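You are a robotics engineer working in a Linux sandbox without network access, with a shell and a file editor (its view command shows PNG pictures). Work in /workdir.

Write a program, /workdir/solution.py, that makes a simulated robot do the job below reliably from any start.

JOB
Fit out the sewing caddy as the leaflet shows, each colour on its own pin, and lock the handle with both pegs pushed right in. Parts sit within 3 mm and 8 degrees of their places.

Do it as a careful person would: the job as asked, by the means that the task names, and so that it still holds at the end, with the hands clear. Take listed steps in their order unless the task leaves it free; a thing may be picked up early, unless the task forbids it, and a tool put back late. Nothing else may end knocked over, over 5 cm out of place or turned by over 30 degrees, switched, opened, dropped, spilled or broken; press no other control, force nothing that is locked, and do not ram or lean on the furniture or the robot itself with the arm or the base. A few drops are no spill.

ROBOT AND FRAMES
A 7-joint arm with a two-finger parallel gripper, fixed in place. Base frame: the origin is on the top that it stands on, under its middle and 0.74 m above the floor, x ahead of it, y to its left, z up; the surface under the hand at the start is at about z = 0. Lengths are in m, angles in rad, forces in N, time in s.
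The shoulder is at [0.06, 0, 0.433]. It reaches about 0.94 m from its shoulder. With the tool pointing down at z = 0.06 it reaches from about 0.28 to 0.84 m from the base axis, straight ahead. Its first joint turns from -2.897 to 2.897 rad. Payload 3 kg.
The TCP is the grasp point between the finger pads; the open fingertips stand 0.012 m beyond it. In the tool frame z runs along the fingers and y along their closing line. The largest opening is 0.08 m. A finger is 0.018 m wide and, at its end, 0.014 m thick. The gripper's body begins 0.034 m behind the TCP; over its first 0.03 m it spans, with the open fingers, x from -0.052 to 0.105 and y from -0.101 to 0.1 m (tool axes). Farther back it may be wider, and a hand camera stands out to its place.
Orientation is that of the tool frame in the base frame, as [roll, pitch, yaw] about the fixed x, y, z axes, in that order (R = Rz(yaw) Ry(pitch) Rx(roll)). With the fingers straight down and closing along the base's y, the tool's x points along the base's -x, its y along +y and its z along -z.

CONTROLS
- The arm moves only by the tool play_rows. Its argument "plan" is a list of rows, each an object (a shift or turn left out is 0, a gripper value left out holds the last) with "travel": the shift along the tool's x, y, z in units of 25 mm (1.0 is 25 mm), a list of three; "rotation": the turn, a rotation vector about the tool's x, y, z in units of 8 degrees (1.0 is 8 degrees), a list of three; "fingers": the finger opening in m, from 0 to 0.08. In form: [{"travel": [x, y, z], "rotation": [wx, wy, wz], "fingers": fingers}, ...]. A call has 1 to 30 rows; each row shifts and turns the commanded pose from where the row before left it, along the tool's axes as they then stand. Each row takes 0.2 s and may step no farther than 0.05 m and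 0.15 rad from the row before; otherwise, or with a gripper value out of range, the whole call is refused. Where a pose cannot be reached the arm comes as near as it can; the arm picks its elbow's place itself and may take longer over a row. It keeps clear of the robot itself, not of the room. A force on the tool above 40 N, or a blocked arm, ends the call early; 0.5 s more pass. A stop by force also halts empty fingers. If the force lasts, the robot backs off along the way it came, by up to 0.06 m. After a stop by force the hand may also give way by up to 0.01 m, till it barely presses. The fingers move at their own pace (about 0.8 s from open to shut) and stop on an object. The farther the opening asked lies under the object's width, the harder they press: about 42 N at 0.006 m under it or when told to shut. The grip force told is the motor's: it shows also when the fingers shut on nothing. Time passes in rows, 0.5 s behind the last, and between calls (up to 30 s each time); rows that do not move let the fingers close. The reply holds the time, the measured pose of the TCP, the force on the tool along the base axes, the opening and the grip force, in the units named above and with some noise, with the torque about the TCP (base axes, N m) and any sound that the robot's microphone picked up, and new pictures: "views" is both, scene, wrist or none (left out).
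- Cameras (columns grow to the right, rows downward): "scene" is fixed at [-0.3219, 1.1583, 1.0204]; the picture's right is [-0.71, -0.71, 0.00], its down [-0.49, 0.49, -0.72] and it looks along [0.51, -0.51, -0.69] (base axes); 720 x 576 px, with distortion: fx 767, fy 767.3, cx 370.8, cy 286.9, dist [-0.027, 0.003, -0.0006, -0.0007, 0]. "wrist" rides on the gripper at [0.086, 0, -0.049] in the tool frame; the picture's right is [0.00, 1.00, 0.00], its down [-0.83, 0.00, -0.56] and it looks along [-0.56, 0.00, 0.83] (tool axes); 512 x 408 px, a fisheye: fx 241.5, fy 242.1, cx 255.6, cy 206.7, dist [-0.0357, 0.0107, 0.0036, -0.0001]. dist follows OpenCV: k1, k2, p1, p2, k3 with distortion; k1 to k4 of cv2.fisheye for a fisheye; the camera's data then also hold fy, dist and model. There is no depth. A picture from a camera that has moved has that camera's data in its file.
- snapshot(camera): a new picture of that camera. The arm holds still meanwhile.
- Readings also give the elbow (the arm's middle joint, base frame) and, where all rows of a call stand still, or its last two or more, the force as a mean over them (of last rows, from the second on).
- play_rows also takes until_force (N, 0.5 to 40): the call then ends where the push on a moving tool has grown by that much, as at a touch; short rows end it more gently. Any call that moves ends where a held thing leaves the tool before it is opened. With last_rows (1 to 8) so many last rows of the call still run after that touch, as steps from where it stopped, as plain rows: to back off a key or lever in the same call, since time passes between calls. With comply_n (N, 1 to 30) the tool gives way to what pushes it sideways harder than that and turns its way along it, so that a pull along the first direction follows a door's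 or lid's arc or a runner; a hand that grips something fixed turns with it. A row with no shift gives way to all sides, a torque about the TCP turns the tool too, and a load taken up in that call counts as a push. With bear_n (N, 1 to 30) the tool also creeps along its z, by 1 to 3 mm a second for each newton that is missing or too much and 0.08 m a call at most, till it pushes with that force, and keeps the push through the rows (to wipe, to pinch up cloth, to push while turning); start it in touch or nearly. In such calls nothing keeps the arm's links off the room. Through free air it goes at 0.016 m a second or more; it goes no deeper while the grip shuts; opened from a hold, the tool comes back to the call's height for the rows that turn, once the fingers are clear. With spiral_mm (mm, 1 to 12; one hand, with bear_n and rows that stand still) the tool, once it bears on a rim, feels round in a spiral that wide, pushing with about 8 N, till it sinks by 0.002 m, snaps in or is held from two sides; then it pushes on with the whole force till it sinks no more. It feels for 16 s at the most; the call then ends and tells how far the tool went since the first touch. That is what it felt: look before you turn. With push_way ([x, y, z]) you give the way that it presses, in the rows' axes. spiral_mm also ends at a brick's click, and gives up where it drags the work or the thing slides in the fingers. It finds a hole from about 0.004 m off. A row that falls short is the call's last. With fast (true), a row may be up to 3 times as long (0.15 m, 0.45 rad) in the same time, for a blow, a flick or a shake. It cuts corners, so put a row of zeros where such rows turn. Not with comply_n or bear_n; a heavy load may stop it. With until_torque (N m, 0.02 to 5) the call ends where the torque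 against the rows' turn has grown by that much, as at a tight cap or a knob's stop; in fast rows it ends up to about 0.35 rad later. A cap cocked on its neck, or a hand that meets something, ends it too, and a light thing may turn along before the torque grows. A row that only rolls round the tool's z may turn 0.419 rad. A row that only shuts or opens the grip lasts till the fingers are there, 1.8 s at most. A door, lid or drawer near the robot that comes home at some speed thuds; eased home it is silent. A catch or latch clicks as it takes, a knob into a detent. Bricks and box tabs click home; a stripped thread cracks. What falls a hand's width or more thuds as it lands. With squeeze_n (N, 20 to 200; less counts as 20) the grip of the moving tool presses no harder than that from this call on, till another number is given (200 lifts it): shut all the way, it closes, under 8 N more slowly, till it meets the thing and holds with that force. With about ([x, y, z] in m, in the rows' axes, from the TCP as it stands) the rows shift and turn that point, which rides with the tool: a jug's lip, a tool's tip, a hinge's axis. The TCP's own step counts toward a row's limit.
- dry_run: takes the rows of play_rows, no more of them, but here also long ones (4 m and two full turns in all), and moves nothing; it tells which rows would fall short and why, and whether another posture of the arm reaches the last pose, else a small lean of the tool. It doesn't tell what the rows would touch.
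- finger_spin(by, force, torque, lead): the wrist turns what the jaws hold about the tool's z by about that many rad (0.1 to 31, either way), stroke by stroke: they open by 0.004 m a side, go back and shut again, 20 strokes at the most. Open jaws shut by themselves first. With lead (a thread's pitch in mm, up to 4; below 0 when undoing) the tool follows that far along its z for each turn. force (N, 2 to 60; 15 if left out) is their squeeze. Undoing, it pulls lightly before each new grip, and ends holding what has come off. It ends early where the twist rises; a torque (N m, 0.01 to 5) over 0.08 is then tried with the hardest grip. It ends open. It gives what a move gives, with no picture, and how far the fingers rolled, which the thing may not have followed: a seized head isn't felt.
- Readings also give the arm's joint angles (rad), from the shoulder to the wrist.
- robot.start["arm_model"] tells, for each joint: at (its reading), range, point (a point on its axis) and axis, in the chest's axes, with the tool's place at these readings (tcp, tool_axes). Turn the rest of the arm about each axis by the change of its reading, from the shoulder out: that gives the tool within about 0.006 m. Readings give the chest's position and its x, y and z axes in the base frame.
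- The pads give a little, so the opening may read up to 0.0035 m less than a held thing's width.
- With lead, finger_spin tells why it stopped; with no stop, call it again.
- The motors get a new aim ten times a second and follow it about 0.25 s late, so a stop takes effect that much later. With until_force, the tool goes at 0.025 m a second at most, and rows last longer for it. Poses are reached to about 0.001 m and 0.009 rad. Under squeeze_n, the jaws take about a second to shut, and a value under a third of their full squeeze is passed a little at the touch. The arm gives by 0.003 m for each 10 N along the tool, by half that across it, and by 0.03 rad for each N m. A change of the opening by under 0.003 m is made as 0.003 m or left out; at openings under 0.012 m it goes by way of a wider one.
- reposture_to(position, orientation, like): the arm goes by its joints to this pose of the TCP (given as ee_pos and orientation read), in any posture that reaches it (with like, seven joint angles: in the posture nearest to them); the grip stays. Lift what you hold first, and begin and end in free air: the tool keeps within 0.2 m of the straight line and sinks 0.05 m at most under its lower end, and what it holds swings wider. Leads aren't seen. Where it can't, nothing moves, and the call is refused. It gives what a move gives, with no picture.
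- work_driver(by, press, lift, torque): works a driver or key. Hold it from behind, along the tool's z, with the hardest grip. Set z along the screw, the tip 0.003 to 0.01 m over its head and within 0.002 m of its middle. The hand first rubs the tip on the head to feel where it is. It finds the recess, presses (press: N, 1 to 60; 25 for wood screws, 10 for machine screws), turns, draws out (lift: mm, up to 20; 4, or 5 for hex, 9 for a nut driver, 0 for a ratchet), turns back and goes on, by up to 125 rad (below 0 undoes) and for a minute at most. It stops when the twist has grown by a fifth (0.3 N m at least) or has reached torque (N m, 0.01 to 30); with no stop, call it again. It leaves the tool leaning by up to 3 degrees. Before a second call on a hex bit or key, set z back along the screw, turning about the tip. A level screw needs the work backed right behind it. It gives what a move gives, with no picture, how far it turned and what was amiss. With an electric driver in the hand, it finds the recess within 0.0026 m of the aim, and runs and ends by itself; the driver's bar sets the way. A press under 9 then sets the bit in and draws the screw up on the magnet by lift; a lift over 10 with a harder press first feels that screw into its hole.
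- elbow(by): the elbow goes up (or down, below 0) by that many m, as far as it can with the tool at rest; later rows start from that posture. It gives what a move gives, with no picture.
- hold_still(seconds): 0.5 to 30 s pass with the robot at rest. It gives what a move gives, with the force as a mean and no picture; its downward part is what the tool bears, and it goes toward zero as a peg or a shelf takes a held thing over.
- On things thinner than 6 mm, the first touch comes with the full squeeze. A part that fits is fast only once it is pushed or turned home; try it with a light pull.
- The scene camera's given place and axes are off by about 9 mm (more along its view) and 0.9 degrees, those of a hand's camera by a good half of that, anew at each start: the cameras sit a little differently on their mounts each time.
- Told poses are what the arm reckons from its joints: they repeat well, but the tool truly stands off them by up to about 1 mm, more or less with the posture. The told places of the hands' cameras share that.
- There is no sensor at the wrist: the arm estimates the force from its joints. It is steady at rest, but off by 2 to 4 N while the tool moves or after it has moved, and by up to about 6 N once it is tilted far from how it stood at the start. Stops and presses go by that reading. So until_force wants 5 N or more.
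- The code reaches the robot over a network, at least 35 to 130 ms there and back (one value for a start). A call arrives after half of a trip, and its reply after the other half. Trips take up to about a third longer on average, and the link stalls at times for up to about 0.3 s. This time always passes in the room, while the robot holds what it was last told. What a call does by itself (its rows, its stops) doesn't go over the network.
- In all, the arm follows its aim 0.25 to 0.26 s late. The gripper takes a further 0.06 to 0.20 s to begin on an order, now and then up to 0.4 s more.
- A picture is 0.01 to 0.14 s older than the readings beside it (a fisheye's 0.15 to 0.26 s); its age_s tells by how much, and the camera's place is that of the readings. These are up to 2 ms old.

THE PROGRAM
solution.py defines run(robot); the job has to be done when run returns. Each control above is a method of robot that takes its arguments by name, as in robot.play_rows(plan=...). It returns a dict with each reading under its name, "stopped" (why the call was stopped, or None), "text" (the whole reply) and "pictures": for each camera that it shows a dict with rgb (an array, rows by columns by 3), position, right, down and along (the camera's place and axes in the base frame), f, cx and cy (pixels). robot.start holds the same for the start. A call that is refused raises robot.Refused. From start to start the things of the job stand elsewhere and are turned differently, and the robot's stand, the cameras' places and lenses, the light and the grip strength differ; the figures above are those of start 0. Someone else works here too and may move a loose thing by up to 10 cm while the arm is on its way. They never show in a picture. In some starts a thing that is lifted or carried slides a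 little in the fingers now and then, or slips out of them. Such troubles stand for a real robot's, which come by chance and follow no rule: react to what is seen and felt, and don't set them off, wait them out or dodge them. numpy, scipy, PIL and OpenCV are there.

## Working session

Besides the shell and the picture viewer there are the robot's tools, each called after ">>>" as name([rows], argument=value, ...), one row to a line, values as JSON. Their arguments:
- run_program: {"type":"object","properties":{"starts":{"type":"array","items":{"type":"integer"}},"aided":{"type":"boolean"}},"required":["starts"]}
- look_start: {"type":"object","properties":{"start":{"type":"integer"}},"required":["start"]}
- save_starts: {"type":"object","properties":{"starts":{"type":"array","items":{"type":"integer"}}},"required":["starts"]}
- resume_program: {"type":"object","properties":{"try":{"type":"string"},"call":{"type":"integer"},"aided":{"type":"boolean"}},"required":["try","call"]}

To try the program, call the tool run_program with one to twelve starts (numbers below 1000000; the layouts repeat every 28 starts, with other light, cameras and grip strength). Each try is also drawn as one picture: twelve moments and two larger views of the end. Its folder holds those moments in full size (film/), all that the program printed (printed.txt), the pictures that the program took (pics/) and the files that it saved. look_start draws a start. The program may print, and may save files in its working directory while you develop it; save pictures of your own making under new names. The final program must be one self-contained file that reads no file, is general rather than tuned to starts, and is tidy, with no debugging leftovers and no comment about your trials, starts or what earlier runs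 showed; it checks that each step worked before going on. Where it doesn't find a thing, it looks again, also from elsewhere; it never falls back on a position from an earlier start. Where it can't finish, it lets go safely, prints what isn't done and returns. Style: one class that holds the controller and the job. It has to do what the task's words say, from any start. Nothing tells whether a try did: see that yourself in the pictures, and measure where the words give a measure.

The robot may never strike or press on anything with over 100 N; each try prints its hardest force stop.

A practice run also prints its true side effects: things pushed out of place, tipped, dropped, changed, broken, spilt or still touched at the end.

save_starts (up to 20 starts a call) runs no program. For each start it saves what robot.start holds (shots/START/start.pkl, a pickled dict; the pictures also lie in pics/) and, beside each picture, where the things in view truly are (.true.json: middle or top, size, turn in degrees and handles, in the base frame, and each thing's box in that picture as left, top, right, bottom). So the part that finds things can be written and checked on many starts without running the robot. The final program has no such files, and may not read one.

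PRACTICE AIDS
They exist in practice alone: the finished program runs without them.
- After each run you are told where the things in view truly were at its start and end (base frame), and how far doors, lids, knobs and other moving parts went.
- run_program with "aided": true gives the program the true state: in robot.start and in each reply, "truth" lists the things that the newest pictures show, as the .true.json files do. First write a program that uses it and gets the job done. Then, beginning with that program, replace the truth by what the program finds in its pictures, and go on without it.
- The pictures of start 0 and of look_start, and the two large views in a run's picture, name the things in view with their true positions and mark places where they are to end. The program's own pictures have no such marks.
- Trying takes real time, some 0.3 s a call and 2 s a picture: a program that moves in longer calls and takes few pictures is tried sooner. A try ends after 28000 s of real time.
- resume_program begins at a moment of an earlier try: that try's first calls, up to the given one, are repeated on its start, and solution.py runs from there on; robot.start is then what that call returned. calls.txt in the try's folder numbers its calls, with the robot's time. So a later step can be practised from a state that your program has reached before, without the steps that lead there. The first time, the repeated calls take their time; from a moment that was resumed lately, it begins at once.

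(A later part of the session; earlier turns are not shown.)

```bash
cd /workdir/dev; cat mk.sh; wc -l src/*.py; ls
```

```text
#!/bin/bash
cd /workdir/dev; if [ -n "$1" ]; then cat src/*.py devtail.py "$@" > ../solution.py; else cat src/*.py > ../solution.py; fi
python -m py_compile ../solution.py && wc -l ../solution.py
   25 src/00_head.py
  251 src/10_geometry.py
   43 src/12_colour.py
   49 src/15_consts.py
  133 src/20_models.py
  189 src/30_arm.py
  106 src/40_fit.py
  203 src/42_find.py
   82 src/45_look.py
   76 src/50_plan.py
  121 src/60_hand.py
   69 src/70_job.py
 1347 total
ba.py
built.py
caddy_fit.pkl
cal0.pkl
cal1.pkl
cal2.pkl
cam.py
cols.pkl
devtail.py
devtail_old.py
ex2.py
exbase.py
fake.py
kin.py
lib.py
m_caddy.py
m_div.py
m_look.py
m_mat.py
m_plate.py
m_small.py
mat_fit.pkl
metro.py
mk.sh
mont.py
orth.py
ov.py
src
src_old1
t1.py
t10.py
t11.py
t12.py
t13.py
t14.py
t15.py
t16.py
t17.py
t2.py
t20.py
t21.py
t22.py
t23.py
t24.py
t25.py
t26.py
t27.py
t28.py
t29.py
t3.py
t30.py
t31.py
t32.py
t33.py
t34.py
t35.py
t36.py
t37.py
t4.py
t40.py
t41.py
t42.py
t43.py
t44.py
t45.py
t46.py
t47.py
t48.py
t49.py
t5.py
t50.py
t6.py
t7.py
t8.py
t9.py
tones.pkl
x_all.py
x_cap.py
x_close.py
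x_div.py
x_man.py
x_res.py
x_sur.py
x_survey.py
```

```bash
cd /workdir/dev; cat src/00_head.py src/10_geometry.py src/12_colour.py src/15_consts.py
```

```text
"""Fits out the sewing caddy.

Every thing is modelled as boxes and turned pieces. The models are found in the pictures by
colour and outline, fitted to the edges there, and used to pick grasps that clear the rest.
"""
from collections import namedtuple
from itertools import product
from types import SimpleNamespace

import cv2
import numpy as np
from numpy.linalg import norm
from scipy.spatial.transform import Rotation

MM = 0.001
DEG = np.pi / 180
UP = np.array([0.0, 0.0, 1.0])

Shape = namedtuple("Shape", "boxes cones lathes drums colours middle radius")
Hold = namedtuple("Hold", "cost pose width")
Way = namedtuple("Way", "cost where first joints")
Errand = namedtuple("Errand", "cost places entry")
Plan = namedtuple("Plan", "cost hold pick errand")


def require(condition, otherwise):
    if not condition:
        raise RuntimeError(otherwise)


# ---------------------------------------------------------------- poses

def pose(rotation=np.eye(3), place=(0, 0, 0)):
    matrix = np.eye(4)
    matrix[:3, :3], matrix[:3, 3] = rotation, place
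    return matrix


def shift(x=0.0, y=0.0, z=0.0):
    return pose(place=(x, y, z))


def turn(axis, angle):
    return pose(Rotation.from_euler(axis, angle).as_matrix())


def twist(vector):
    """The pose of a shift (first three numbers) and a rotation vector."""
    return pose(Rotation.from_rotvec(vector[3:]).as_matrix(), vector[:3])


def untwist(matrix):
    return np.r_[matrix[:3, 3], Rotation.from_matrix(matrix[:3, :3]).as_rotvec()]


def inverse(matrix):
    return np.linalg.inv(matrix)


def apply(matrix, points):
    """Points moved by one pose, or by each of a stack of poses."""
    place = matrix[:3, 3] if matrix.ndim == 2 else matrix[..., None, :3, 3]
    return np.asarray(points) @ np.swapaxes(matrix[..., :3, :3], -1, -2) + place


def unit(vector):
    return vector / (norm(vector, axis=-1, keepdims=True) + 1e-12)


def along(axis, place):
    """A pose at the place with its z along the axis and its y level."""
    z = unit(np.asarray(axis, float))
    y = unit(np.cross(UP, z)) if abs(z[2]) < 0.99999 else np.array([0.0, 1.0, 0.0])
    return pose(np.c_[np.cross(y, z), y, z], place)


def gap(one, other):
    """The distance and the angle between two poses."""
    step = untwist(inverse(one) @ other)
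    return norm(step[:3]), norm(step[3:])


def blend(one, other, share):
    return one @ twist(untwist(inverse(one) @ other) * share)


def slant(axis, other=(0, 0, 1)):
    return np.arccos(np.clip(np.dot(axis, other), -1, 1))


def tilt_cost(tools):
    tilt = slant(-tools[..., :3, 2])
    return np.where(tilt < 75 * DEG, (tilt / (30 * DEG)) ** 2, np.inf)


def levers(frame, points, slopes):
    """How values with these slopes at the points change as the points shift and turn with the frame."""
    slopes = slopes @ frame[:3, :3]
    return np.c_[slopes, np.cross(apply(inverse(frame), points), slopes)]


# ---------------------------------------------------------------- shapes

def box(x0, x1, y0, y1, z0, z1, colour):
    return "box", np.array([sorted((x0, x1)), sorted((y0, y1)), sorted((z0, z1))]).T * MM, colour


def lathe(profile, x=0.0, y=0.0):
    """A turned piece: rows of radius, height and the colour up to that point."""
    return "lathe", np.array([(x, y) + row[:2] for row in profile]) * MM, [row[2] for row in profile[1:]]


def solid(*pieces):
    """Gathers boxes and turned pieces (given in mm) into one shape."""
    boxes = [piece for piece in pieces if piece[0] == "box"]
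    lathes = [piece for piece in pieces if piece[0] == "lathe"]
    cones = [np.c_[rows[:-1], rows[1:, 2:]] for _, rows, _ in lathes]
    hulls = [corners for _, corners, _ in boxes]
    drums = [(*rows[0, :2], rows[:, 2].max(), rows[:, 3].min(), rows[:, 3].max()) for _, rows, _ in lathes]
    ends = np.array(hulls + [[(x - r, y - r, z0), (x + r, y + r, z1)] for x, y, r, z0, z1 in drums])
    low, high = ends[:, 0].min(0), ends[:, 1].max(0)
    return Shape(np.array(hulls).reshape(-1, 2, 3), np.vstack(cones + [np.zeros((0, 6))]),
                 [piece[1:] for piece in lathes], np.array(drums).reshape(-1, 5),
                 [piece[2] for piece in boxes] + [colour for piece in lathes for colour in piece[2]],
                 (low + high) / 2, norm(high - low) / 2)


def cast(shape, where, eye, rays):
    """How far each ray from the eye goes till it meets the shape, and which face that is."""
    eye, rays = apply(inverse(where), eye), rays @ where[:3, :3]
    depth, face = np.full(len(rays), np.inf), np.full(len(rays), -1)
    aim = shape.middle - eye
    near = np.flatnonzero(norm(aim - rays * np.maximum(rays @ aim, 0)[:, None], axis=1) < shape.radius)
    if not len(near):
        return depth, face
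    rays = np.where(np.abs(rays[near]) < 1e-4, 1e-4, rays[near])
    ends = (shape.boxes - eye)[None] / rays[:, None, None]
    enter, leave = ends.min(2).max(2), ends.max(2).min(2)
    hits = [np.where((enter < leave) & (enter > 0), enter, np.inf)]
    x, y, r0, z0, r1, z1 = shape.cones.T
    t0, dt = (z0 - eye[2]) / rays[:, 2:], (z1 - z0) / rays[:, 2:]
    ax, ay = eye[0] - x + t0 * rays[:, :1], eye[1] - y + t0 * rays[:, 1:2]
    bx, by = dt * rays[:, :1], dt * rays[:, 1:2]
    a, b = bx * bx + by * by - (r1 - r0) ** 2, ax * bx + ay * by - r0 * (r1 - r0)
    with np.errstate(invalid="ignore", divide="ignore"):
        root = np.sqrt(b * b - a * (ax * ax + ay * ay - r0 * r0))
        share = np.array([(-b - root) / a, (-b + root) / a])
        t = t0 + share * dt
        hits.append(np.where((share >= 0) & (share <= 1) & (t > 0), t, np.inf).min(0))
    hits = np.hstack(hits)
    depth[near] = hits.min(1)
    face[near] = np.where(np.isfinite(depth[near]), hits.argmin(1), -1)
    return depth, face


def mirrored(shape, where, points, faces, rays):
    """The rays as the faces of a turned shape throw them back at these points."""
    _, _, r0, z0, r1, z1 = shape.cones[faces].T
    radial = unit(apply(inverse(where), points)[:, :2])
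    normals = unit(np.c_[radial * (z1 - z0)[:, None], r0 - r1]) @ where[:3, :3].T
    return rays - 2 * normals * (rays * normals).sum(1, keepdims=True)


def distance(shape, where, points, within=0.05):
    """Signed distance of the points from the shape, up to a limit; turned pieces count as full drums."""
    flat, middle = points.reshape(-1, 3), apply(where, shape.middle)
    least = np.full(len(flat), within)
    near = np.flatnonzero(np.einsum("ni,ni->n", flat - middle, flat - middle) < (shape.radius + within) ** 2)
    x, y, z = apply(inverse(where), flat[near]).T
    offsets = [[np.abs(v - (low + high) / 2) - (high - low) / 2 for v, (low, high) in zip((x, y, z), corners.T)]
               for corners in shape.boxes]
    offsets += [[np.hypot(x - x0, y - y0) - r, np.abs(z - (z0 + z1) / 2) - (z1 - z0) / 2]
                for x0, y0, r, z0, z1 in shape.drums]
    least[near] = np.min([norm(np.maximum(d, 0), axis=0) + np.minimum(np.max(d, 0), 0) for d in offsets], 0)
    return np.minimum(least, within).reshape(points.shape[:-1])


def spread(length, spacing):
    count = max(1, int(round(length / spacing)))
    return (np.arange(count)[:, None] + 0.5) / count


def skin(shape, spacing):
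    """Points all over the shape's faces, edges included."""
    patches = []
    for corners in shape.boxes:
        ticks = [np.linspace(low, high, int(np.ceil((high - low) / spacing)) + 1) for low, high in corners.T]
        grid = np.stack(np.meshgrid(*ticks), -1).reshape(-1, 3)
        patches.append(grid[((grid == corners[0]) | (grid == corners[1])).any(1)])
    for x, y, r0, z0, r1, z1 in shape.cones:
        rings = np.linspace((r0, z0), (r1, z1), int(np.ceil(np.hypot(r1 - r0, z1 - z0) / spacing)) + 1)
        rings = [(r, z, 2 * np.pi * spread(2 * np.pi * r, spacing)) for r, z in rings]
        patches.append(np.vstack([np.c_[x + r * np.cos(a), y + r * np.sin(a), z + 0 * a] for r, z, a in rings]))
    return np.vstack(patches)


def outline(shape, where, eye, spacing):
    """Points and directions of the shape's creases and contours as seen from the eye (shape's frame)."""
    eye = apply(inverse(where), eye)
    points, tangents = [np.zeros((0, 3))], [np.zeros((0, 3))]

    def line(start, end):
        shares = spread(norm(end - start), spacing)
        points.append(start + shares * (end - start))
        tangents.append(np.tile(unit(end - start), (len(shares), 1)))

    for corners in shape.boxes:
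        for axis in range(3):
            u, v = (axis + 1) % 3, (axis + 2) % 3
            for i, j in ((0, 0), (0, 1), (1, 0), (1, 1)):
                faces_eye = (eye[u] > corners[i, u]) == i or (eye[v] > corners[j, v]) == j
                if faces_eye and corners[1, axis] - corners[0, axis] > spacing / 2:
                    ends = corners.copy()
                    ends[:, u], ends[:, v] = corners[i, u], corners[j, v]
                    line(*ends)
    for rows, colours in shape.lathes:
        centre, r, z = np.r_[rows[0, :2], 0], rows[:, 2], rows[:, 3]
        away, bearing = np.hypot(*(eye - centre)[:2]) + 1e-9, np.arctan2(*(eye - centre)[1::-1])
        steps = unit(np.c_[np.diff(r), np.diff(z)])
        for k, (dr, dz) in enumerate(steps):
            cosine = (r[k] + dr / dz * (eye[2] - z[k])) / away if dz > 0.01 else 2
            if abs(cosine) < 1 and np.hypot(r[k + 1] - r[k], z[k + 1] - z[k]) > spacing / 3:
                for angle in bearing + np.arccos(cosine) * np.array([1, -1]):
                    radial = np.array([np.cos(angle), np.sin(angle), 0])
                    line(centre + r[k] * radial + z[k] * UP, centre + r[k + 1] * radial + z[k + 1] * UP)
        for k in np.flatnonzero(r > 0):
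            angles = 2 * np.pi * spread(2 * np.pi * r[k], spacing)[:, 0]
            before, after = max(k - 1, 0), min(k, len(steps) - 1)
            facing = [dz * (away * np.cos(angles - bearing) - r[k]) > dr * (eye[2] - z[k])
                      for dr, dz in steps[[before, after]]]
            crease = before == after or steps[before] @ steps[after] < 0.75 or colours[before] != colours[after]
            angles = angles[facing[0] | facing[1] if crease else facing[0] != facing[1]]
            points.append(centre + np.c_[r[k] * np.cos(angles), r[k] * np.sin(angles), z[k] + 0 * angles])
            tangents.append(np.c_[-np.sin(angles), np.cos(angles), 0 * angles])
    return np.vstack(points), np.vstack(tangents)


# ---------------------------------------------------------------- lenses

def told_camera(picture):
    axes = Rotation.from_matrix(np.transpose([picture["right"], picture["down"], picture["along"]]))
    return pose(axes.as_matrix(), picture["position"])


def project(lens, camera, points):
    """Pixels of points for a camera at the given pose."""
    x, y, z = np.moveaxis((points - camera[:3, 3]) @ camera[:3, :3], -1, 0)
    k, radius = lens["dist"], np.hypot(x, y) + 1e-12
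    if lens["model"] == "fisheye":
        angle = np.arctan2(radius, z)
        scale = angle * np.polyval([*k[3::-1], 1], angle * angle) / radius
    else:
        z = np.maximum(z, 0.3 * radius + 1e-6)
        scale = np.polyval([k[4], k[1], k[0], 1], (radius / z) ** 2) / z
    return np.stack([lens["cx"] + lens["f"] * scale * x, lens["cy"] + lens["fy"] * scale * y], -1)


def sight(lens, camera, pixels):
    """Unit rays through pixels for a camera at the given pose."""
    x, y = (pixels[..., 0] - lens["cx"]) / lens["f"], (pixels[..., 1] - lens["cy"]) / lens["fy"]
    k, fisheye = lens["dist"], lens["model"] == "fisheye"
    bent = true = np.hypot(x, y) + 1e-12
    for _ in range(6):
        true = bent / np.polyval([*k[3::-1], 1] if fisheye else [k[4], k[1], k[0], 1], true * true)
    angle = true if fisheye else np.arctan(true)
    return np.stack([np.sin(angle) * x / bent, np.sin(angle) * y / bent, np.cos(angle)], -1) @ camera[:3, :3].T


def sample(image, pixels):
    """The image's values at any array of pixels."""
    flat = pixels.reshape(-1, 2).astype(np.float32)
    padded = np.resize(flat, (len(flat) // 1024 + 1, 1024, 2)) if len(flat) else np.zeros((1, 1, 2), np.float32)
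    values = cv2.remap(image, padded, None, cv2.INTER_LINEAR, borderMode=cv2.BORDER_REPLICATE)
    return values.reshape(-1, *image.shape[2:])[:len(flat)].reshape(pixels.shape[:-1] + image.shape[2:])


# ---------------------------------------------------------------- colours

# Logarithms of red to green, blue to green and brightness, less the mat's: the middle, then the spread.
COLOURS = dict(
    mat=(0, -0.02, -0.2, 0.12, 0.12, 0.9), paper=(0.37, -0.44, 0.7, 0.13, 0.14, 0.7),
    table=(0.84, -1.08, 0.1, 0.18, 0.2, 1), wood=(0.7, -1.06, 0.1, 0.2, 0.28, 1.3),
    felt=(0.48, -0.79, 0.4, 0.11, 0.15, 0.9), walnut=(0.9, -0.86, -0.7, 0.24, 0.28, 1.3),
    brass=(0.87, -1.8, -0.4, 0.35, 0.55, 1.3), black=(0.4, -0.42, -2, 0.4, 0.45, 0.8),
    red=(2.15, -0.3, -1.3, 0.5, 0.3, 0.9), orange=(1.6, -1.7, -0.3, 0.3, 0.42, 1.2),
    yellow=(0.75, -2.3, -0.5, 0.18, 0.42, 1.2), green=(-0.5, -1.4, -1.1, 0.28, 0.3, 1.1),
    blue=(-0.22, 0.85, -1, 0.28, 0.35, 1.1), purple=(1.07, 0.8, -1.3, 0.25, 0.32, 1.1),
    velvet=(2.3, -0.15, -0.25, 0.7, 0.2, 0.55), pink=(1.05, -0.07, 0.5, 0.4, 0.14, 0.8),
    steel=(0.3, -0.38, -0.6, 0.15, 0.18, 1.2), shine=(0.3, -0.38, 0.4, 0.12, 0.15, 0.9),
    hollow=(0.5, -0.7, -1, 0.4, 0.6, 1.3), cream=(0.43, -0.66, 0.6, 0.12, 0.17, 1.1))


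def tones_of(light):
    """Colour ratios and brightness, with the camera's softening of bright lights undone."""
    red, green, blue = np.moveaxis(np.log((light + 0.004) / (1.15 - light)), -1, 0)
    return np.dstack([red - green, blue - green, np.log(light.mean(2) + 0.004)])


def mat_tone(tones):
    """The mat's tone in a picture: the commonest one among the bluest of the muted colours."""
    tones = tones[(norm(tones[..., :2], axis=2) < 0.8) & (tones[..., 2] > -2.8)]
    blueness = tones[:, 1] - tones[:, 0]
    tone = np.median(tones[blueness >= np.percentile(blueness, 92)], 0)
    for _ in range(3):
        tone = np.median(tones[norm((tones - tone)[:, :2], axis=1) < 0.12], 0)
    return tone


def likeness(tones, colours):
    return np.exp(-0.5 * (((tones - colours[..., :3]) / colours[..., 3:]) ** 2).sum(-1))


def grain_of(light):
    """How clearly an edge runs through each pixel, as the cosine and sine of twice its direction."""
    dx, dy = (cv2.Sobel(np.log(light + 0.02), -1, *order, scale=1 / 8) for order in ((1, 0), (0, 1)))
    xx, yy, xy = (dx * dx).sum(2), (dy * dy).sum(2), (dx * dy).sum(2)
    return cv2.GaussianBlur(np.dstack([yy - xx, -2 * xy]) / (xx + yy + 0.01)[..., None], (0, 0), 1.2)


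# ---------------------------------------------------------------- settings

def slack(across, up, tilt, spin):
    """How far a fit may move a thing (mm and degrees), along and about the axes that it is told in."""
    return np.array([across * MM, across * MM, up * MM, tilt * DEG, tilt * DEG, spin * DEG])


SIDES = (1, -1)
SPINS = np.array([turn("z", angle) for angle in np.arange(0, 360, 15) * DEG])
HALF_TURNS = SPINS[::12]
FLIP = turn("x", np.pi)

ROW = np.repeat([25 * MM, 8 * DEG], 3)
GIVE = 0.3 * MM
STRETCHED_ELBOW = 0.47
WRIST_RADIUS = 0.062
HUB = np.array([0.4, 0, 0])
DETOURS = list(product(np.arange(0.09, 0.37, 0.03), (0, 0.05, 0.15)))
ROOM = 22 * MM

GAMMA = 1.6
GAZE = shift(0.086, 0, -0.048) @ turn("y", -20 * DEG)
DISC = 1.15 * np.array([(x, y, 0) for x, y in product(np.linspace(-1, 1, 21), repeat=2) if np.hypot(x, y) < 1.01])
CELL = 6 * MM
GROUND = np.arange(-0.4, 1.2, CELL), np.arange(-1.1, 1.1, CELL)
ATTITUDES = [UP, -UP, *SPINS[:, :3, 0], *(SPINS[::3] @ turn("y", 35 * DEG))[:, :3, 2]]
SEEN, SURE = 0.22, 0.42
FIXED = slack(1e-3, 1e-3, 1e-3, 1e-3)
LOOSE = slack(3, 1.5, 10, 10)
RESTING = slack(1, 0.3, 0.3, 1)
STEADY = slack(1.5, 0.3, 0.15, 0.5)
IN_HAND = np.array([1 * MM, 0.4 * MM, 1 * MM, 0.3 * DEG, 1.5 * DEG, 0.3 * DEG])

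# What is looked at on the mat (mm), from how far (mm), from which side and how far off the vertical (degrees).
TOUR = [((-280, -130), 270, 0, 25), ((-260, -150), 250, -90, 20), ((-30, -140), 240, 180, 20),
        ((0, -140), 250, -90, 20), ((0, -140), 240, 70, 12), ((30, -140), 240, 0, 20), ((200, -270), 250, 135, 10),
        ((290, -100), 260, 180, 25), ((290, -90), 260, -90, 20), ((340, -110), 230, 60, 15)]
TOUR_OPENINGS = [0.08, 0.08, 0.05, 0.03, 0.015, 0.065, 0.08, 0.08, 0.08, 0.08]

ATTEMPTS = 9
PLAY = 7 * MM
HOVER = 65 * MM
LEANS = np.union1d(np.arange(-140, 141, 10), [-135, -45, 45, 135]) * DEG
ROCKS = np.array([shift(z=4 * MM) @ turn("x", angle * DEG) @ shift(z=-4 * MM) for angle in (0, 6.5, -6.5)])
SPOTS = np.array([shift(x * MM, y * MM, 9 * MM) for x in range(-320, 321, 20) for y in range(-225, 40, 20)])
SWIRL = [size * MM * np.array([np.cos(k * 0.8), np.sin(k * 0.8)]) for k, size in enumerate(np.linspace(0.3, 1.8, 24))]
PROBES = np.array([(0, 0), (0, 0), (1.3, 0), (-1.3, 0), (0, 1.2), (0, -1.2), (2.6, 0), (-2.6, 0)]) * MM
```

```bash
cd /workdir/dev; cat src/20_models.py src/30_arm.py
```

```text
# ---------------------------------------------------------------- the things (sizes in mm)

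PINS = dict(red=-102, orange=-64, yellow=-19, green=19, blue=64, purple=102)
FLOOR = 20

CADDY = solid(
    box(-126, 126, -81, 81, 10, FLOOR, "felt"),
    *[box(-135, 135, 81 * s, 90 * s, 10, 50, "walnut") for s in SIDES],
    *[box(126 * s, 135 * s, -81, 81, 10, 50, "walnut") for s in SIDES],
    *[box(120.5 * s, 126 * s, 3.4 * t, 8 * t, FLOOR, 47.5, "walnut") for s in SIDES for t in SIDES],
    *[box(x + 3.4 * t, x + 8 * t, 75.5 * s, 81 * s, FLOOR, 47.5, "walnut")
      for x in (-42, 42) for s in SIDES for t in SIDES],
    *[box(146 * s, 151 * s, -13.5, 13.5, 11, 49.5, "brass") for s in SIDES],
    *[box(135 * s, 146 * s, 8.4 * t, 13.5 * t, 11, 49.5, "brass") for s in SIDES for t in SIDES],
    *[lathe([(2.5, FLOOR), (2.5, 51.5, "brass"), (1.8, 54.5, "brass"), (0, 54.5, "brass")], x, 43)
      for x in PINS.values()],
    lathe([(28, FLOOR), (28, 28.5, "wood"), (24, 28.5, "wood"), (24, FLOOR, "wood")], -82, -42),
    lathe([(16.2, FLOOR), (16.2, 40, "wood"), (11.3, 40, "wood"), (11.3, FLOOR, "wood")], -18, -42),
    lathe([(12, FLOOR), (12, 46, "wood"), (6.4, 46, "wood")], 21, -42),
    lathe([(6.4, 46), (4.7, 58, "wood"), (0, 58, "wood")], 21, -42),
    lathe([(13, FLOOR), (13, 50, "wood"), (2, 50, "wood")], 83, -42),
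    lathe([(2, 50), (2, 66, "brass"), (0, 66, "brass")], 83, -42))
LONG_DIVIDER = solid(
    box(-38.6, 38.6, -3, 3, 0, 36, "wood"),
    *[box(45.4 * s, 125.5 * s, -3, 3, 0, 36, "wood") for s in SIDES],
    *[box(38.6 * s, 45.4 * s, -3, 3, 0, 18, "wood") for s in SIDES])
CROSS_DIVIDER = solid(
    box(-80.5, 80.5, -3, 3, 18, 36, "wood"), *[box(3.4 * s, 80.5 * s, -3, 3, 0, 18, "wood") for s in SIDES])
HANDLE = solid(
    box(-145.2, 145.2, -7.5, 7.5, 111, 125, "walnut"),
    *[box(135.5 * s, 145.5 * s, -7.8, 7.8, 0, 111, "walnut") for s in SIDES])
REELS = {colour: solid(lathe([
    (3.3, 8), (3.3, 0, "hollow"), (14.5, 0, "wood"), (14.5, 3.5, "wood"), (13.6, 3.5, "wood"), (13.6, 48.5, colour),
    (14.5, 48.5, "wood"), (14.5, 52, "wood"), (3.3, 52, "wood"), (3.3, 44, "hollow")])) for colour in PINS}
PINCUSHION = solid(lathe([
    (0, 0), (23, 0, "wood"), (23, 37, "wood"), (22, 37, "wood"),
    *[(22 * np.cos(a), 37 + 20 * np.sin(a), "velvet") for a in np.arange(15, 91, 15) * DEG]]))
THIMBLE = solid(lathe([
    (0, 15), (7.2, 15, "steel"), (7.2, 0, "steel"), (10.1, 0, "shine"), (9.4, 17, "shine"), (8.15, 20.2, "shine"),
    (0.1, 20.5, "shine"), (0, 23, "shine")]))
NEEDLE_CASE = solid(lathe([
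    (0, 0), (10, 0, "black"), (10, 51.5, "black"), (11, 51.5, "brass"), (11, 67, "brass"), (7, 74, "brass"),
    (0, 74, "brass")]))
BOBBIN = solid(lathe([(2.7, 0), (10.5, 0, "pink"), (10.5, 12, "pink"), (2.7, 12, "pink"), (2.7, 0, "hollow")]))
PEG = solid(lathe([(0, 0), (1.9, 0, "wood"), (3.9, 3, "wood"), (3.9, 24, "wood")]),
            lathe([(3.9, 24), (9, 24, "cream"), (9, 40, "cream"), (0, 40, "cream")]))

MAT_TOP = 9
MAT = solid(box(-360, 360, -259.5, 259.5, 5, MAT_TOP - 0.3, "wood"), box(-352, 352, -251.5, 251.5, 8, MAT_TOP, "mat"))
TABLE = solid(box(-1200, 1200, -1200, 1200, -50, 0, "table"), box(-1200, 1200, 275, 400, 0, 900, "paper"))
RESTS = solid(
    *[box(224 * s, 242 * s, -218, -192, MAT_TOP, 17, "wood") for s in SIDES],
    *[box(206 * s, 217 * s, -213, -197, MAT_TOP, 22, "wood") for s in SIDES],
    *[box(x - 7, x + 7, 7, 24, MAT_TOP, 17, "wood") for x in (-93, 93)],
    *[box(x - 8.5, x + 8.5, y - 7, y + 7, MAT_TOP, 17, "wood") for x in (-215, -275) for y in (-100, 12)],
    *[box(-352, -324, y - 12, y + 12, MAT_TOP, 27, "wood") for y in (-230, 51)],
    *[box(340 + 11.5 * s, 340 + 17 * s, -6.5, 27.5, MAT_TOP, 25, "wood") for s in SIDES],
    *[box(323, 357, 10.5 + 11.5 * s, 10.5 + 17 * s, MAT_TOP, 25, "wood") for s in SIDES])
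WORKPLACE = solid(box(-480, 560, -500, 200, -50, 200, "wood"))
LEAFLET = solid(box(-210, 210, 0, 3, 0, 297, "paper"))
LEAFLET_ON_MAT = shift(0, 62.6 * MM, 15 * MM) @ turn("x", -30.8 * DEG)
PEDESTAL = solid(box(-300, 147, -130, 217, 67, 102, "black"), lathe([(100, 102), (100, 520, "paper")], 50, 0))

PAD_LINES = np.array([[(8.8, 1.5, 9.4), (8.8, 7, 9.4)], [(8.8, 9.4, 8), (8.8, 9.4, -5)],
                      [(-6.9, 6, -6.6), (-6.9, 1.5, -6.6)]])
PAD_NORMALS = np.repeat([(0, 0, 1), (0, 1, 0), (-1, 0, 0), (0, 0, 1), (0, -1, 0), (-1, 0, 0)], 8, 0) * MM
BODY = solid(box(-22, 22, -103, 103, -108, -32, "paper"))
PALM = solid(
    box(-20, 20, -94, 94, -45, -34, "paper"), box(-20, 20, -101, 101, -108, -45, "paper"),
    box(-52, -20, -17, 17, -80, -43, "black"),
    box(76, 108, -13, 13, -80, -48, "black"), box(20, 90, -10, 10, -96, -72, "black"),
    lathe([(44, -158), (44, -108, "paper")]), lathe([(36, -150), (36, -112, "paper"), (0, -112, "paper")], -37, -37))


def fingers(opening):
    y = opening / 2 / MM
    return solid(*[box(-x, x, (y + inner) * s, (y + outer) * s, z0, z1, "black") for s in SIDES
                   for x, inner, outer, z0, z1 in ((9, 0, 14, -6, 12), (10, 7, 20, -16, -6), (10.5, 12, 26, -34, -16))])


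def pad_edges(opening):
    """Points and directions of the pads' tips, outer edges and far top edges, as the hand's camera sees them."""
    ends = PAD_LINES * MM + (0, opening / 2, 0)
    ends = np.vstack([ends, ends * (1, -1, 1)])
    ways = ends[:, 1:] - ends[:, :1]
    return (ends[:, :1] + spread(8, 1) * ways).reshape(-1, 3), unit(ways[:, 0]).repeat(8, 0)


def thing(name, shape, where=None, mark=None, **more):
    return SimpleNamespace(name=name, shape=shape, pose=where, mark=mark, held=False, **more)


def kit():
    """The parts in the leaflet's order.

    A mark is the colour that a small part is known by, and how high on the part that is; a long
    part has a rest on the mat instead. A seat is the part's pose in the caddy, the entry how far
    back along its z it is clear of that. A hold, the best first, is a point (x, z) of the part,
    how far the TCP stays behind that point, and the hand's roll about the part's x.
    """
    def at(x, y, z, axis="z", angle=0):
        return shift(x * MM, y * MM, z * MM) @ turn(axis, angle * DEG)

    def part(name, shape, seat, entry, width, holds, mark=None, rest=None, flips=False):
        alike, middle = SPINS if mark else HALF_TURNS, shape.middle
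        holds = [Hold(0.4 * rank, at(x, 0, z, "x", roll) @ turn("y", lean) @ FLIP @ shift(z=-back * MM),
                      (width + 5 * bool(roll)) * MM)
                 for rank, (x, z, back, roll) in enumerate(holds) for lean in LEANS]
        if mark and shape is not PEG:
            holds += [Hold(3, shift(*middle) @ turn("x", 90 * DEG * s) @ shift(z=-5 * MM), 2 * middle[2]) for s in SIDES]
        return thing(
            name, shape, mark=mark, rest=rest, seat=seat, entry=entry * MM, holds=holds, points=skin(shape, 6 * MM),
            alike=np.vstack([alike, shift(*2 * middle) @ FLIP @ alike]) if flips else alike,
            last=None, sure=False, fitted=None, shifts=0)

    return [
        part("long divider", LONG_DIVIDER, at(0, 0, FLOOR), 30, 6, [(0, 35, 0, 0)], rest=at(0, 15.5, MAT_TOP)),
        *[part("cross divider", CROSS_DIVIDER, at(42 * s, 0, FLOOR, "z", 90), 30, 6,
               [(x * t, 33, 0, 0) for x in (18, 60) for t in SIDES], rest=at(30 * s - 245, -44.5, MAT_TOP, "z", 90))
          for s in SIDES],
        *[part(f"{colour} reel", REELS[colour], at(x, 43, FLOOR), 34.5, 29, [(0, 42, 0, 0), (0, 44, 4, 0)],
               (colour, 26), flips=True) for colour, x in PINS.items()],
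        part("pincushion", PINCUSHION, at(-82, -42, FLOOR), 8.5, 46, [(0, 32, 4, 0), (0, 34, 8, 0)], ("velvet", 45)),
        part("thimble", THIMBLE, at(21, -42, 46), 12, 20, [(0, 11, 4, 0), (0, 13, 7, 0)], ("shine", 12)),
        part("needle case", NEEDLE_CASE, at(-18, -42, FLOOR), 20, 22, [(0, 60, 0, 0), (0, 60, 6, 0)], ("brass", 62)),
        part("bobbin", BOBBIN, at(83, -42, 50), 16, 21, [(0, 6, 8, 0), (0, 8, 8.5, 0)], ("pink", 6), flips=True),
        part("handle", HANDLE, at(0, 0, 16), 33.5, 16,
             [(70, 118, 0, 0), (0, 118, 0, 0), *[(0, 118, 0, 40 * s) for s in SIDES]],
             rest=at(-338, -89.5, MAT_TOP, "z", 90)),
        *[part("peg", PEG, at(127 * s, 0, 36, "y", 90 * s), 24, 18,
               [(0, z, back, 0) for z in (38, 41) for back in (5, 7.5)], ("cream", 32)) for s in SIDES]]


class CaddyFitter:
    """The robot's controller and the job."""

    def __init__(self, robot):
        self.robot = robot
        model, chest = robot.start["arm_model"], robot.start["chest position"]
        self.home, self.limits = np.array(model["at"]), np.array(model["range"])
        self.limits[3, 0] = STRETCHED_ELBOW
        self.pivots, self.axes = np.array(model["point"]) + chest, unit(np.array(model["axis"]))
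        self.home_tool = pose(Rotation.from_matrix(np.transpose(model["tool_axes"])).as_matrix(),
                              np.add(model["tcp"], chest))
        self.palm_points = skin(PALM, 11 * MM)
        self.mat, self.table, self.rests = thing("mat", MAT), thing("table", TABLE), thing("rests", RESTS)
        self.leaflet, self.caddy = thing("leaflet", LEAFLET), thing("caddy", CADDY)
        self.parts = kit()
        self.things = [self.mat, self.table, self.rests, self.leaflet, self.caddy,
                       thing("pedestal", PEDESTAL, np.eye(4)), *self.parts]
        self.tints, self.dice, self.whim = {}, np.random.default_rng(0), 0
        self.note(robot.start)
        self.aim = self.tool
        self.mount = self.told_mount = inverse(self.tool) @ told_camera(robot.start["pictures"]["wrist"])

    # ------------------------------------------------------------ kinematics

    def forward(self, joints):
        """Tool poses, joint places and joint axes for a stack of postures."""
        chain, places, axes = np.eye(4)[None].repeat(len(joints), 0), [], []
        for angles, pivot, axis in zip((joints - self.home).T, self.pivots, self.axes):
            places.append(chain[:, :3, :3] @ pivot + chain[:, :3, 3])
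            axes.append(chain[:, :3, :3] @ axis)
            link = np.eye(4)[None].repeat(len(joints), 0)
            link[:, :3, :3] = Rotation.from_rotvec(np.outer(angles, axis)).as_matrix()
            link[:, :3, 3] = pivot - link[:, :3, :3] @ pivot
            chain = chain @ link
        return chain @ self.home_tool, np.stack(places, 1), np.stack(axes, 1)

    def postures(self, goals, seed=None):
        """Joint angles for a stack of tool poses, and how far each stays from its limits (-1: no way)."""
        if seed is None:
            wrist = goals[:, :3, 3] - 0.2 * goals[:, :3, 2] - self.pivots[0]
            seed = np.tile([0, 0.4, 0, 2.1, 0, 0.65, 0], (len(goals), 1))
            seed[:, 0] = np.arctan2(wrist[:, 1], wrist[:, 0])
            neutral = self.forward(seed)[0]
            x, y = np.einsum("nij,nik->knj", neutral[:, :3, :2], goals[:, :3, :2])
            roll = np.arctan2(x[:, 1] - y[:, 0], x[:, 0] + y[:, 1])
            seed[:, 6] = (roll - self.limits[6].mean() + np.pi) % (2 * np.pi) - np.pi + self.limits[6].mean()
        joints = np.broadcast_to(seed, (len(goals), 7))
        low, high = self.limits.T
        for left in range(50, 0, -1):
            tools, places, axes = self.forward(joints)
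            turns = Rotation.from_matrix(goals[:, :3, :3] @ tools[:, :3, :3].transpose(0, 2, 1)).as_rotvec()
            error = np.c_[goals[:, :3, 3] - tools[:, :3, 3], 0.3 * turns]
            levers = np.dstack([np.cross(axes, tools[:, None, :3, 3] - places), 0.3 * axes])
            jacobian = levers.transpose(0, 2, 1)
            solver = levers @ inverse(jacobian @ levers + 1e-4 * np.eye(6))
            ease = np.maximum(low + 0.35 - joints, 0) - np.maximum(joints - high + 0.35, 0)
            ease[:, 2] -= 0.15 * joints[:, 2]
            ease = ease[..., None] * (left > 8)
            step = (solver @ (error[..., None] - jacobian @ ease) + ease)[..., 0]
            joints = np.clip(joints + step / np.maximum(1, np.abs(step).max(1, keepdims=True) / 0.3), low, high)
        margin = np.minimum(joints - low, high - joints).min(1)
        return joints, np.where(norm(error, axis=1) < 1 * MM, margin, -1)

    # ------------------------------------------------------------ moving

    def note(self, reply):
        """Takes in a reply's readings; tells whether the call ran to its end."""
        self.tool = pose(Rotation.from_euler("xyz", reply["orientation"]).as_matrix(), reply["ee_pos"])
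        self.joints, self.opening, self.reply = np.array(reply["joint angles"]), reply["width"], reply
        ran = not reply["stopped"] and not any("out of reach" in key for key in reply)
        if not ran:
            self.aim = self.tool
        for part in self.in_hand():
            if self.opening < 1.2 * MM or "left the tool" in (reply["stopped"] or ""):
                self.let_go(part)
                self.lose(part, "slipped out of the fingers")
        return ran

    def lead(self, stops, **options):
        """Leads the tool through these poses, one a row; tells whether it got to the last."""
        for batch in (stops[k:k + 30] for k in range(0, len(stops), 30)):
            steps = [untwist(inverse(one) @ other) for one, other in zip([self.aim, *batch], batch)]
            rows = [{"travel": step[:3], "rotation": step[3:]} for step in np.round(steps / ROW, 6).tolist()]
            self.aim = batch[-1]
            if not self.note(self.robot.play_rows(plan=rows, **options)):
                return False
        return True

    def line_to(self, goal, pace):
        way, spin = gap(self.aim, goal)
        count = int(np.ceil(max(way / pace, spin / 0.1, 1)))
        return [blend(self.aim, goal, (k + 1) / count) for k in range(count)]

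    def move(self, goal, pace=0.025, rest=2):
        """Moves the tool straight to a pose, by at most `pace` a row."""
        require(self.lead(self.line_to(goal, pace) + [goal] * rest), "the arm was held up")

    def feel(self, goal, pace, force):
        """Moves the tool straight toward a pose, till it meets this force."""
        start, way = self.aim, (goal - self.aim)[:3, 3]
        if not self.lead(self.line_to(goal, pace) + [goal] * 2, until_force=force):
            self.aim = blend(start, goal, way @ (self.tool - start)[:3, 3] / (way @ way + 1e-12))

    def grip(self, opening):
        self.note(self.robot.play_rows(plan=[{"fingers": float(np.clip(opening, 0, 0.08))}]))

    def ways_out(self, tool, joints):
        """Poses above the tool's, some of them toward the middle, with their levels and postures."""
        hub = HUB if self.mat.pose is None else apply(self.mat.pose, (0, -0.2, 0))
        inward = unit((hub - tool[:3, 3])[:2])
        vias = np.array([shift(*step * inward, max(level - tool[2, 3], 0)) @ tool for level, step in DETOURS])
        raised, margins = self.postures(vias, joints)
        return [(level, step, via, posture) for (level, step), via, posture, margin
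                in zip(DETOURS, vias, raised, margins) if margin > 0.03]

    def route(self, goal, joints):
        """The least detour to a pose and posture that leaves enough room, or None."""
        load = np.vstack([self.palm_points, skin(fingers(self.opening), 8 * MM)]
                         + [apply(part.pose, part.points) for part in self.in_hand()])

        def leads_clear(end, via):
            room = self.least_distance(apply(np.linspace(end, via, 8), load), 8 * MM)
            return room.min() > room[0] - 2 * MM

        routes = product(self.ways_out(self.tool, self.joints), self.ways_out(goal, joints))
        routes = sorted(((out, back) for out, back in routes if out[0] == back[0]),
                        key=lambda route: route[0][0] + route[0][1] + route[1][1])
        for (_, _, first, start), (_, _, last, end) in routes:
            swing = np.linspace(start, end, 25)
            if (self.arm_room(swing).min() > ROOM and leads_clear(self.tool, first) and leads_clear(goal, last)
                    and self.least_distance(apply(self.forward(swing)[0], load), 2 * ROOM).min() > ROOM):
                return first, last, end, goal
        return None

    def follow(self, route):
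        first, last, joints, goal = route
        if gap(self.tool, first)[0] > 2 * MM:
            self.move(first, rest=0)
        try:
            reply = self.robot.reposture_to(position=list(last[:3, 3]), like=list(joints),
                                            orientation=list(Rotation.from_matrix(last[:3, :3]).as_euler("xyz")))
        except self.robot.Refused as refusal:
            raise RuntimeError("the arm cannot take up that posture") from refusal
        self.aim = last
        require(self.note(reply), "the arm was held up")
        self.move(goal)

    def travel(self, goal, joints):
        route = self.route(goal, joints)
        require(route, "there is no clear way for the arm")
        self.follow(route)

    # ------------------------------------------------------------ clearance

    def in_hand(self):
        return [part for part in self.parts if part.held]

    def obstacles(self):
        return [other for other in self.things if other.pose is not None and not other.held]

    def least_distance(self, points, within, skip=None):
        """How near each stack of points comes to the things."""
        return np.min([distance(other.shape, other.pose, points, within).min(tuple(range(1, points.ndim - 1)))
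                       for other in self.obstacles() if other is not skip], 0)

    def arm_room(self, joints):
        """How far wrist and forearm stay from the things, for a stack of postures."""
        tools, places, axes = self.forward(joints)
        wrist, forearm = places[:, 5], places[:, 3] - places[:, 5]
        spine = [apply(tools, [(0, 0, -0.21)])[:, 0], wrist + 0.04 * axes[:, 5], wrist - 0.04 * axes[:, 5],
                 wrist + 0.25 * forearm, wrist + 0.5 * forearm]
        return self.least_distance(np.stack(spine, 1), 0.12) - WRIST_RADIUS

    def rate(self, paths, opening, part=None):
        """Costs and first postures of short paths (a stack of stacks of tool poses); inf where barred."""
        cost, joints = tilt_cost(paths[:, -1]), np.zeros((len(paths), 7))
        for points, least, ample, skip in ((self.palm_points, 2 * MM, 14 * MM, None),
                                           (skin(fingers(opening), 4.5 * MM), 0.5 * MM, 6 * MM, part)):
            free = np.flatnonzero(np.isfinite(cost))
            room = self.least_distance(apply(paths[free], points), ample, skip)
            cost[free] += np.where(room > least, 3 * ((ample - room) / (ample - least)) ** 2, np.inf)
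        free = np.flatnonzero(np.isfinite(cost))
        if len(free):
            last, last_margin = self.postures(paths[free, -1])
            joints[free], first_margin = self.postures(paths[free, 0], last)
            margin = np.minimum(first_margin, last_margin)
            cost[free] += np.where((margin > 0.08) & (self.arm_room(last) > 0),
                                   30 * np.maximum(0.35 - margin, 0) ** 2, np.inf)
        return cost + self.whim * self.dice.random(len(cost)), joints
```

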